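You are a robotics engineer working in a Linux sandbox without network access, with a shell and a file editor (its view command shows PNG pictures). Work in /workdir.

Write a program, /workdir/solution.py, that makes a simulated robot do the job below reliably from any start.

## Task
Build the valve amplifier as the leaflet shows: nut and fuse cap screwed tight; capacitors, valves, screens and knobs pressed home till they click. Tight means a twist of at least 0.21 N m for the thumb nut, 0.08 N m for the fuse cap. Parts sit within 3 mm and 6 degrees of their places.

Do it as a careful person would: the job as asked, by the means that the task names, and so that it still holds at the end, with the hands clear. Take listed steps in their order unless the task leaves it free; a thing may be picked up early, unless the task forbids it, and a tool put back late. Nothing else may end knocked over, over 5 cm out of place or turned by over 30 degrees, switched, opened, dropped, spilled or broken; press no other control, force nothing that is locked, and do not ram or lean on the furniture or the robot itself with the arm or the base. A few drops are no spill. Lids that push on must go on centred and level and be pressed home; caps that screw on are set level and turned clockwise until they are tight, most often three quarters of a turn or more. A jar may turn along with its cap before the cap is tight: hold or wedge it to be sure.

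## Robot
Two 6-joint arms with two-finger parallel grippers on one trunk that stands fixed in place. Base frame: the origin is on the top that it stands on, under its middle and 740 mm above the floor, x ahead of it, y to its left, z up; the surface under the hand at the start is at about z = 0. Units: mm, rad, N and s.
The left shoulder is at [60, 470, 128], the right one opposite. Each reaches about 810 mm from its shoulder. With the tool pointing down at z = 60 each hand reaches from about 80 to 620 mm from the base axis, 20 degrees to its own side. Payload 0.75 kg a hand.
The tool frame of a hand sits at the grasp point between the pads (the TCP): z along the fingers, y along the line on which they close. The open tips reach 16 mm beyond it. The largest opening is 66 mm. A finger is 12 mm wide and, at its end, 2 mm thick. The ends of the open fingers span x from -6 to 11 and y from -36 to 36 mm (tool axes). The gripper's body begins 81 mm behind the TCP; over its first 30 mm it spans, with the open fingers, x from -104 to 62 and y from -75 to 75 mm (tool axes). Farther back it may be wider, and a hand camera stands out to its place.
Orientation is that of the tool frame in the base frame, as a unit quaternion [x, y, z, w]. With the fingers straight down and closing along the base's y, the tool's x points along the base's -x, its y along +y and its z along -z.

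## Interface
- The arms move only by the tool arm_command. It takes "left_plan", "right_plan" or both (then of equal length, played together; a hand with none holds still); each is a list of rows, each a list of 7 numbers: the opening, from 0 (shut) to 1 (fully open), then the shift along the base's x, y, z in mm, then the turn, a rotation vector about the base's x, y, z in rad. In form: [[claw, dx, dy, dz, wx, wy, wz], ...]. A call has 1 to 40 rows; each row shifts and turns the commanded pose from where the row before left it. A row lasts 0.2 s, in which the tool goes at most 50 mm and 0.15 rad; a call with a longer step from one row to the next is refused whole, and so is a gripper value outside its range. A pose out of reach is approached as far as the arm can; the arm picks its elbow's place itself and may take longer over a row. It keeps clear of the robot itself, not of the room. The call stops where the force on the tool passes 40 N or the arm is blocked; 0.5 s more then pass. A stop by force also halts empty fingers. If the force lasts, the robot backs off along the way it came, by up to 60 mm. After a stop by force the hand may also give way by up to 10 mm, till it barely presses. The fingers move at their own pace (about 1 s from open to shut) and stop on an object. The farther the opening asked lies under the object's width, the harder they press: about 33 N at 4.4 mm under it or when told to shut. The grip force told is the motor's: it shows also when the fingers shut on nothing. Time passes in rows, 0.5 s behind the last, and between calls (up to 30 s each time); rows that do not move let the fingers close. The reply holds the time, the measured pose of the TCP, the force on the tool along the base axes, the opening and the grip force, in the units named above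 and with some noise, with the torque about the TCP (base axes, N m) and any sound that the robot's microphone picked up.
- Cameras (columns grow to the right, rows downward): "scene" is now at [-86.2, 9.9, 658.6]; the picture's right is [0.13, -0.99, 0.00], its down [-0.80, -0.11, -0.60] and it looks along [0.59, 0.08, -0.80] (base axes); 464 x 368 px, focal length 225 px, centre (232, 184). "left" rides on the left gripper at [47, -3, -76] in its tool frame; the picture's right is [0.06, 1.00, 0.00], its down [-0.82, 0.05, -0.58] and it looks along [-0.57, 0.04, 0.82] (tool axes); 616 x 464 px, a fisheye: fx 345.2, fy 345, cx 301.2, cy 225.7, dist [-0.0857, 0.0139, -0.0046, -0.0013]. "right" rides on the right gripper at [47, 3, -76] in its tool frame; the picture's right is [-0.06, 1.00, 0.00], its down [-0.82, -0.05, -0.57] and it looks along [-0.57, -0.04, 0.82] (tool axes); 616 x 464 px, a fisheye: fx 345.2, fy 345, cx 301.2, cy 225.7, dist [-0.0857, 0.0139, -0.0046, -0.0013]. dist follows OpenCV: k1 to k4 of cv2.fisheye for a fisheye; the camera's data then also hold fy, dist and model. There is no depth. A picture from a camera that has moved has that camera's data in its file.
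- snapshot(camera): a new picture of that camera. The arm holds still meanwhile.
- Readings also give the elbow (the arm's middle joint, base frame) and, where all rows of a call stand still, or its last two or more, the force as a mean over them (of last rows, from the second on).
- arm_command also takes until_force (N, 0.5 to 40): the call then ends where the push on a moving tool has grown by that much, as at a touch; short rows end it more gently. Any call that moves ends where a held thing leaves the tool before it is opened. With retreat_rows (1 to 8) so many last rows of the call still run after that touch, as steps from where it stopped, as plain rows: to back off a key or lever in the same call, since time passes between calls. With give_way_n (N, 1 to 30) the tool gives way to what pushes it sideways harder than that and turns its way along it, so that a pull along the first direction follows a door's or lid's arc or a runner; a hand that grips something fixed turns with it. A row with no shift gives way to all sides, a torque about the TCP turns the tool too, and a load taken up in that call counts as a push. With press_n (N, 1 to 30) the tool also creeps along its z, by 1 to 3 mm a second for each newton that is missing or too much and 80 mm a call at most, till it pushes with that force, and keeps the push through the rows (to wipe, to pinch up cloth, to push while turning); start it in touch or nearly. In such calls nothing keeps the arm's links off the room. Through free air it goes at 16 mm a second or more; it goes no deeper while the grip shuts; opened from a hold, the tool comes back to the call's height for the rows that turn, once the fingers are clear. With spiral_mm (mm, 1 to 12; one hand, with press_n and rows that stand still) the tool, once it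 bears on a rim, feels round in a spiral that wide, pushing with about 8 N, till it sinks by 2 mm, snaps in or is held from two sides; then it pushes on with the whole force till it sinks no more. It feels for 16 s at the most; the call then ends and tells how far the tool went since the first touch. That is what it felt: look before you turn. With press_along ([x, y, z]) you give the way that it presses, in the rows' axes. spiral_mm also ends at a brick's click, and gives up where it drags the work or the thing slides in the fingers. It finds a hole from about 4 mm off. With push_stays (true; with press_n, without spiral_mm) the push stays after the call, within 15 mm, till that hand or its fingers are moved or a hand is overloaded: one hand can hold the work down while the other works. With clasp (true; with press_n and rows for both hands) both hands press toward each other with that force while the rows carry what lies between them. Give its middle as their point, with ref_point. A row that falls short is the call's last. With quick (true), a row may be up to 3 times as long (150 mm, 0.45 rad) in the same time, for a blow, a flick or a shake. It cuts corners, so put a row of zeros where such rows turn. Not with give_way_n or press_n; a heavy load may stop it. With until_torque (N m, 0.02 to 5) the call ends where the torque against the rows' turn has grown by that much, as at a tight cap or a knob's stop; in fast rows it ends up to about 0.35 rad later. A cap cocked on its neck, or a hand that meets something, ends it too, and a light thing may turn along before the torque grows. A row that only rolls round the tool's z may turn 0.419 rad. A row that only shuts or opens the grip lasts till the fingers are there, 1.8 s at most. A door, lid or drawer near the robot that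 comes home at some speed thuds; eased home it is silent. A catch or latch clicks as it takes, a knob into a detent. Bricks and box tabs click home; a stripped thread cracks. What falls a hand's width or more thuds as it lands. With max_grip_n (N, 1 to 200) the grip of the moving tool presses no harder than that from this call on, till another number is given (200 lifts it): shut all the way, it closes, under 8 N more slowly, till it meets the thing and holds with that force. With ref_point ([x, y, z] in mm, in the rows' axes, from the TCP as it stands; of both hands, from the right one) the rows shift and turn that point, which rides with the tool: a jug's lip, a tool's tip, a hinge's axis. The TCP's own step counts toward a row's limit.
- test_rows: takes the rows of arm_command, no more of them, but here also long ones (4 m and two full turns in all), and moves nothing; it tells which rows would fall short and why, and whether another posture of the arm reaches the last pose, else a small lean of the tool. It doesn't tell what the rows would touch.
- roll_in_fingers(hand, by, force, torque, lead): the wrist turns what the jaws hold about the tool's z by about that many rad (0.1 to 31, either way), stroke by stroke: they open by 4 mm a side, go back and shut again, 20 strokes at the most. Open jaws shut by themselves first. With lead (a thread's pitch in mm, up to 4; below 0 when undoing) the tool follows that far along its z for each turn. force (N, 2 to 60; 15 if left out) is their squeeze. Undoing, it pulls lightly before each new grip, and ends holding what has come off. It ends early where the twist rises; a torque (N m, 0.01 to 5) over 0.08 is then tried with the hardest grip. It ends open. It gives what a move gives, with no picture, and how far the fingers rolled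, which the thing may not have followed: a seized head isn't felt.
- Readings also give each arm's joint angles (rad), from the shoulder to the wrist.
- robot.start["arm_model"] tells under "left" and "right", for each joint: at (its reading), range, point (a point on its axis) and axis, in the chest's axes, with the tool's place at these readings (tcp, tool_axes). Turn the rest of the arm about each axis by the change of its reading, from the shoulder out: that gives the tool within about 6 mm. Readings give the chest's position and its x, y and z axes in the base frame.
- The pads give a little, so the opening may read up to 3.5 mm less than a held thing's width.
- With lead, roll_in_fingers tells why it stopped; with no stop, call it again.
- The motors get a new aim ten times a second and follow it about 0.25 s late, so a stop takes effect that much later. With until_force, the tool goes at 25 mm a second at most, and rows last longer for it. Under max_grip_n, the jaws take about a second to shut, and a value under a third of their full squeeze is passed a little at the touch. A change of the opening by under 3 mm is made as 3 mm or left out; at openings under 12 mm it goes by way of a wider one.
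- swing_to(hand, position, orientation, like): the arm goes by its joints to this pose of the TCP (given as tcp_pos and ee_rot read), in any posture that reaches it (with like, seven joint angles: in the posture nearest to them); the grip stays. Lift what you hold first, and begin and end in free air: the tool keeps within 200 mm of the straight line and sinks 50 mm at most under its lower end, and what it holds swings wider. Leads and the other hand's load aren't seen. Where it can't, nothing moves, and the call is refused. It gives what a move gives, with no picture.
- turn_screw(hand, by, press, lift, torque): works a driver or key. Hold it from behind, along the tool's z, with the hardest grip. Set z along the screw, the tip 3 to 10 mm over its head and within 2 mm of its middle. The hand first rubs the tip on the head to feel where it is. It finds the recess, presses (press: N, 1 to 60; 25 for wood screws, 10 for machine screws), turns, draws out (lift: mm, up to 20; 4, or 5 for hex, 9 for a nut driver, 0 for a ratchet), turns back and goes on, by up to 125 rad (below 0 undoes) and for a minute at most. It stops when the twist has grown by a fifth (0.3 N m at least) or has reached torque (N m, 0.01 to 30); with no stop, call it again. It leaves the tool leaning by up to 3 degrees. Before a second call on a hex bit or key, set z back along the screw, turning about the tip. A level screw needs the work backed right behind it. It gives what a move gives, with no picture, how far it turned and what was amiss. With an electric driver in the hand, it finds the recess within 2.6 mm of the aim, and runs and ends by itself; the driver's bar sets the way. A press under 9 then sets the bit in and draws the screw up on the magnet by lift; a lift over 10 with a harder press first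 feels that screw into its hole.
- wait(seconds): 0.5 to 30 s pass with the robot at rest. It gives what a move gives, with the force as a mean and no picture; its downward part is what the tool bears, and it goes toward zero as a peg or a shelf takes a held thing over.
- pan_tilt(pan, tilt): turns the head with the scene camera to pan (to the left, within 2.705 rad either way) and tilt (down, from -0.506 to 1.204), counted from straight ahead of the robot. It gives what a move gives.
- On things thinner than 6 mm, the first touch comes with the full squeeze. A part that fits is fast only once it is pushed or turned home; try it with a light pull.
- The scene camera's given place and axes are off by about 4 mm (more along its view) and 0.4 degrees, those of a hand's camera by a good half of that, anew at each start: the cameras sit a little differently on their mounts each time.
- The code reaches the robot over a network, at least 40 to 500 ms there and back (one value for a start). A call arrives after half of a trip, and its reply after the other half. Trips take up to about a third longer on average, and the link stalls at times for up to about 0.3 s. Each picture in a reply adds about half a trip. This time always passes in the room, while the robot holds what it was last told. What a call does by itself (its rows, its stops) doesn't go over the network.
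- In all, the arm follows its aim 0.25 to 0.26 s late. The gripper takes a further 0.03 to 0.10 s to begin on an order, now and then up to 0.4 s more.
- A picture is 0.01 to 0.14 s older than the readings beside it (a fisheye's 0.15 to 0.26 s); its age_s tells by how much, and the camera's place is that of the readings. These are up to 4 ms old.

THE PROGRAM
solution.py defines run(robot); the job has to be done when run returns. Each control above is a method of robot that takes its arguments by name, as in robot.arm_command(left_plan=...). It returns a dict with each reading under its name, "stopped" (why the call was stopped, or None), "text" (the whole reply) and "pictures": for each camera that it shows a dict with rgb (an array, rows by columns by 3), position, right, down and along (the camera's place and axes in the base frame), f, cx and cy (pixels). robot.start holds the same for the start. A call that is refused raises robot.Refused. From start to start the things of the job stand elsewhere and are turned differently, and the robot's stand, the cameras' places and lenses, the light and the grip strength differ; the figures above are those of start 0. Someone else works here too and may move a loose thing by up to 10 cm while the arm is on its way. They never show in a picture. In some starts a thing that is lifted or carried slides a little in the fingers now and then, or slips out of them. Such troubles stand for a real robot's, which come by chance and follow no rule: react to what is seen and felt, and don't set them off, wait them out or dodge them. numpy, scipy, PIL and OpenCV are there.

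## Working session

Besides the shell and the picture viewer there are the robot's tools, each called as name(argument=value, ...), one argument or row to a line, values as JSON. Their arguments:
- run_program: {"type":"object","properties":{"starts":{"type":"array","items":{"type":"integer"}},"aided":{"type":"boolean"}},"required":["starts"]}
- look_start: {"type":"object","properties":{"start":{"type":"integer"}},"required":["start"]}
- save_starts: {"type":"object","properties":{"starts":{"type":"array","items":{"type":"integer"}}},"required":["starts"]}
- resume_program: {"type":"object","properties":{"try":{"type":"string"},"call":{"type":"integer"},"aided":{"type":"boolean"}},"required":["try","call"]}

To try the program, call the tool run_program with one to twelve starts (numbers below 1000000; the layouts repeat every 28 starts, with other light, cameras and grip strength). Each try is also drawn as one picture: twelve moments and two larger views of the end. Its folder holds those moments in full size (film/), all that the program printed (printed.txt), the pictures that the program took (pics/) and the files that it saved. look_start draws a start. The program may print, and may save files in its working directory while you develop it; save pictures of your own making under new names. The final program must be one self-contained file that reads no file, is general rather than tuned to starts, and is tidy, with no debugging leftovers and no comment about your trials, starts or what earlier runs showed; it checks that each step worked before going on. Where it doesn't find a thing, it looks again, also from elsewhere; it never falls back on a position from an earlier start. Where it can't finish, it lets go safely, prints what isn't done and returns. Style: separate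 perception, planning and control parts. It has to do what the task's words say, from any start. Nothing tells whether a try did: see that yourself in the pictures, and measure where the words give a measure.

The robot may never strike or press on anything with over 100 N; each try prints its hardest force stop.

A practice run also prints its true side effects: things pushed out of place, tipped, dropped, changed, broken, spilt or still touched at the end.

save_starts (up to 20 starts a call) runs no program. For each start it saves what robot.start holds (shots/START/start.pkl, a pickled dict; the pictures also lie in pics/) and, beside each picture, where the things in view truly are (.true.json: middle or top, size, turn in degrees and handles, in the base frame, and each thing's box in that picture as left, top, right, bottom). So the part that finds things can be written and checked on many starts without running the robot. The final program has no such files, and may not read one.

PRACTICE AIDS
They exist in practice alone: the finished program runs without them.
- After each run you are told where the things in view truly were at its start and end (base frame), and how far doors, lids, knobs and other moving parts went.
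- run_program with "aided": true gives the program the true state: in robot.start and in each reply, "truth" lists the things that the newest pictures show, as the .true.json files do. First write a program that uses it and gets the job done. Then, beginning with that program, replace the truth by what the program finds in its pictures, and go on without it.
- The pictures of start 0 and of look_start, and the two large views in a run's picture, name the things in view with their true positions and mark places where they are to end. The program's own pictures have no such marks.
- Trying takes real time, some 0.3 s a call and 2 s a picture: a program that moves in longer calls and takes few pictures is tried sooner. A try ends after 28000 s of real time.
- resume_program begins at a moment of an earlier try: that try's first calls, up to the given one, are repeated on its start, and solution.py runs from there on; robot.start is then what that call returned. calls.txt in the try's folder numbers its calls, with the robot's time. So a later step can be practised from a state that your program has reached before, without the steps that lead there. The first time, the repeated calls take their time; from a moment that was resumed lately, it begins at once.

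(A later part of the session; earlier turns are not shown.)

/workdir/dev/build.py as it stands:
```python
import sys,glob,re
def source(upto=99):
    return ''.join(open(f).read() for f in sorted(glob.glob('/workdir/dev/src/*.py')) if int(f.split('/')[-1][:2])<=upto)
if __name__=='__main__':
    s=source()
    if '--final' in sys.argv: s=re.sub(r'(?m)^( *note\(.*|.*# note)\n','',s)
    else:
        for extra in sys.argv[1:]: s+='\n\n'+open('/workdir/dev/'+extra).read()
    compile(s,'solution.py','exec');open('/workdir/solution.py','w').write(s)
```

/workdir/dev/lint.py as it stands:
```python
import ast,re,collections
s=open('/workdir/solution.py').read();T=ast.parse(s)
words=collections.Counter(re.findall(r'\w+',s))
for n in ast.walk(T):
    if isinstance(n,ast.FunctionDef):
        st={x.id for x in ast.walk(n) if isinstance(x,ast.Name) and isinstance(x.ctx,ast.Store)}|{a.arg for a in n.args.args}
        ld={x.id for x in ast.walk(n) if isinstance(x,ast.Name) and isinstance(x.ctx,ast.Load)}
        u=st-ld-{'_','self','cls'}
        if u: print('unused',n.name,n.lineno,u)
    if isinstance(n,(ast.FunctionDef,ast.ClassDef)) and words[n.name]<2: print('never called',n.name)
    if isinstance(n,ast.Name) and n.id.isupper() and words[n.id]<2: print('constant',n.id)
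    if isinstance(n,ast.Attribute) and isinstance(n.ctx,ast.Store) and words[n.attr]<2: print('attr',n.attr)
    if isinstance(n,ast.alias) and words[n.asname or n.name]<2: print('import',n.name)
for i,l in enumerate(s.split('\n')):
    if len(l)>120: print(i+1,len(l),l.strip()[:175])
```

```bash
cd /workdir/dev; OMP_NUM_THREADS=1 timeout 200 python3 mock.py 009_start22 2>&1 | tail -3 | cut -c1-200; python3 build.py --final; cmp ../solution.py final_046.py && echo same; python3 lint.py; diff final_045.py ../solution.py; grep -n "truth\|note(\|open(\|pickle\|exercise" ../solution.py; tail -4 ../solution.py; cd /tmp && python3 -c "
import importlib.util as u;s=u.spec_from_file_location('s','/workdir/solution.py');m=u.module_from_spec(s);import sys;sys.modules['s']=m;s.loader.exec_module(m);print(m.run)"
```

```text
The amplifier is built.
t 1572.8000000001146
same
unused refit 789 {'place'}
2286c2286
<         self.in_seat = self.rig.latched = False
---
>         self.in_seat = self.missed = self.rig.latched = False
2323a2324
>         """Grips the part and lifts it; a long one that the fingers miss may rest otherwise, and counts as lost."""
2327c2328,2329
<         if self.gripped or self.source.seat:
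---
>         self.missed = not (self.gripped or self.source.seat or self.source.astray) and self.kind.usually == LYING
>         if self.gripped or self.source.seat or self.missed:
2378c2380
<         lost, place = self.held is not None and not self.in_seat, self.hand.tool[:3, 3]
---
>         lost, place = self.missed or (self.held is not None and not self.in_seat), self.hand.tool[:3, 3]
2696c2698
<                 near = move.stop.middle
---
>                 near, shunned = move.stop.middle, []


def run(robot):
    Builder(robot).build()
<function run at 0x7f9ed60b2840>
```

View /workdir/v/end0.png

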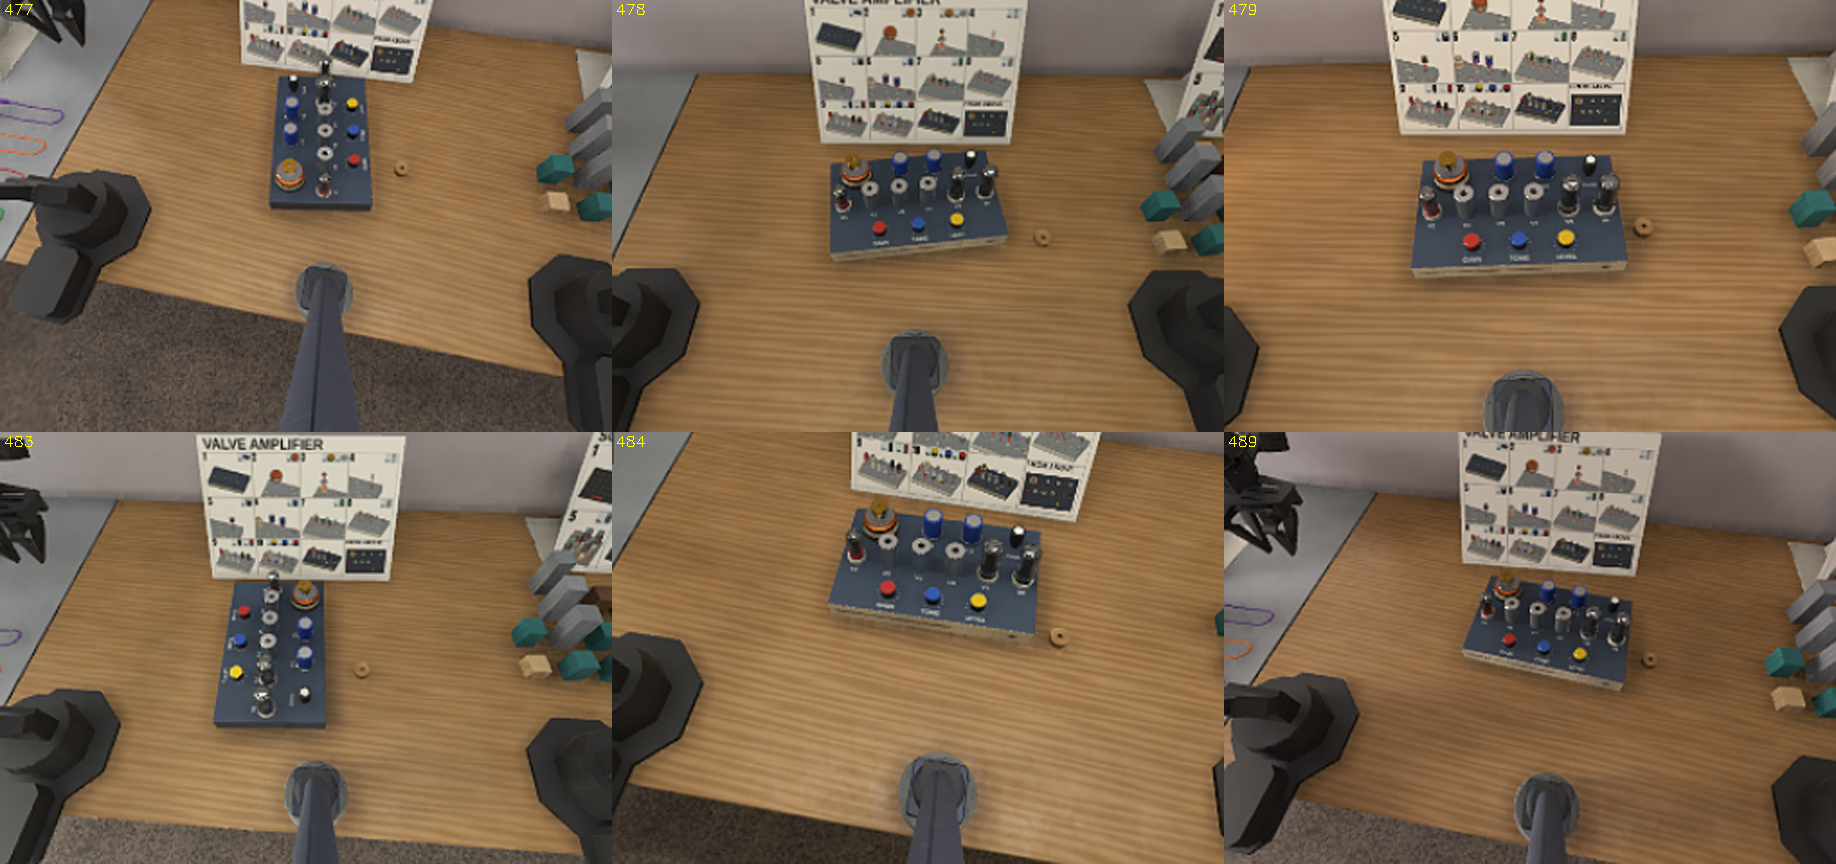

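View /workdir/v/end1.png

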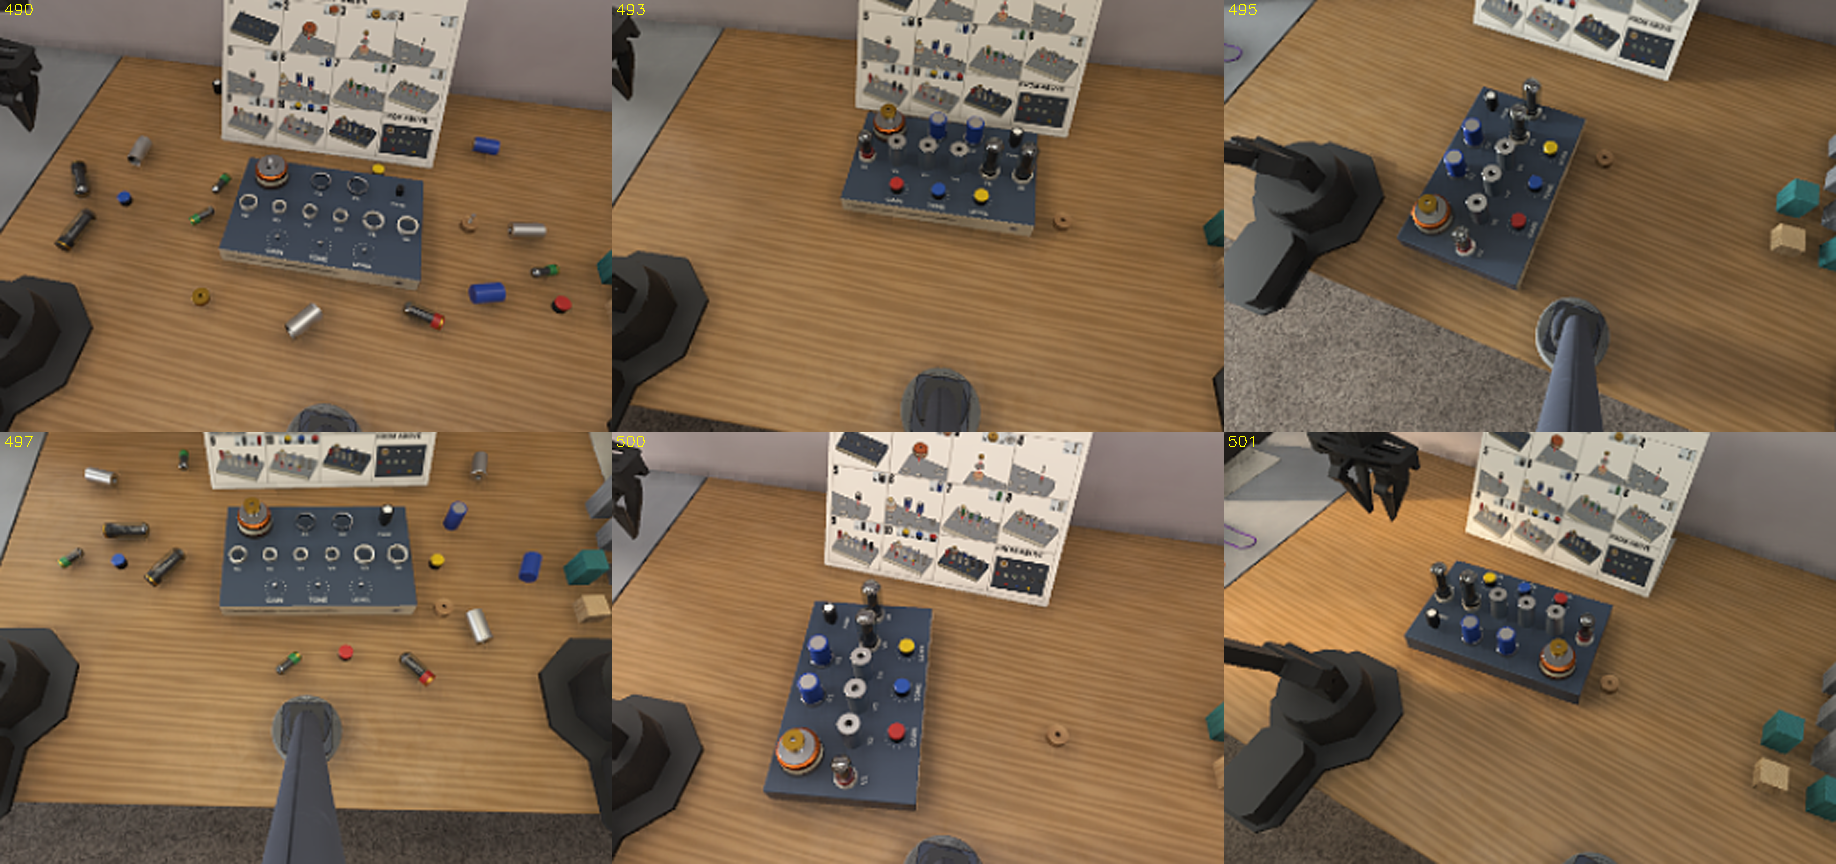

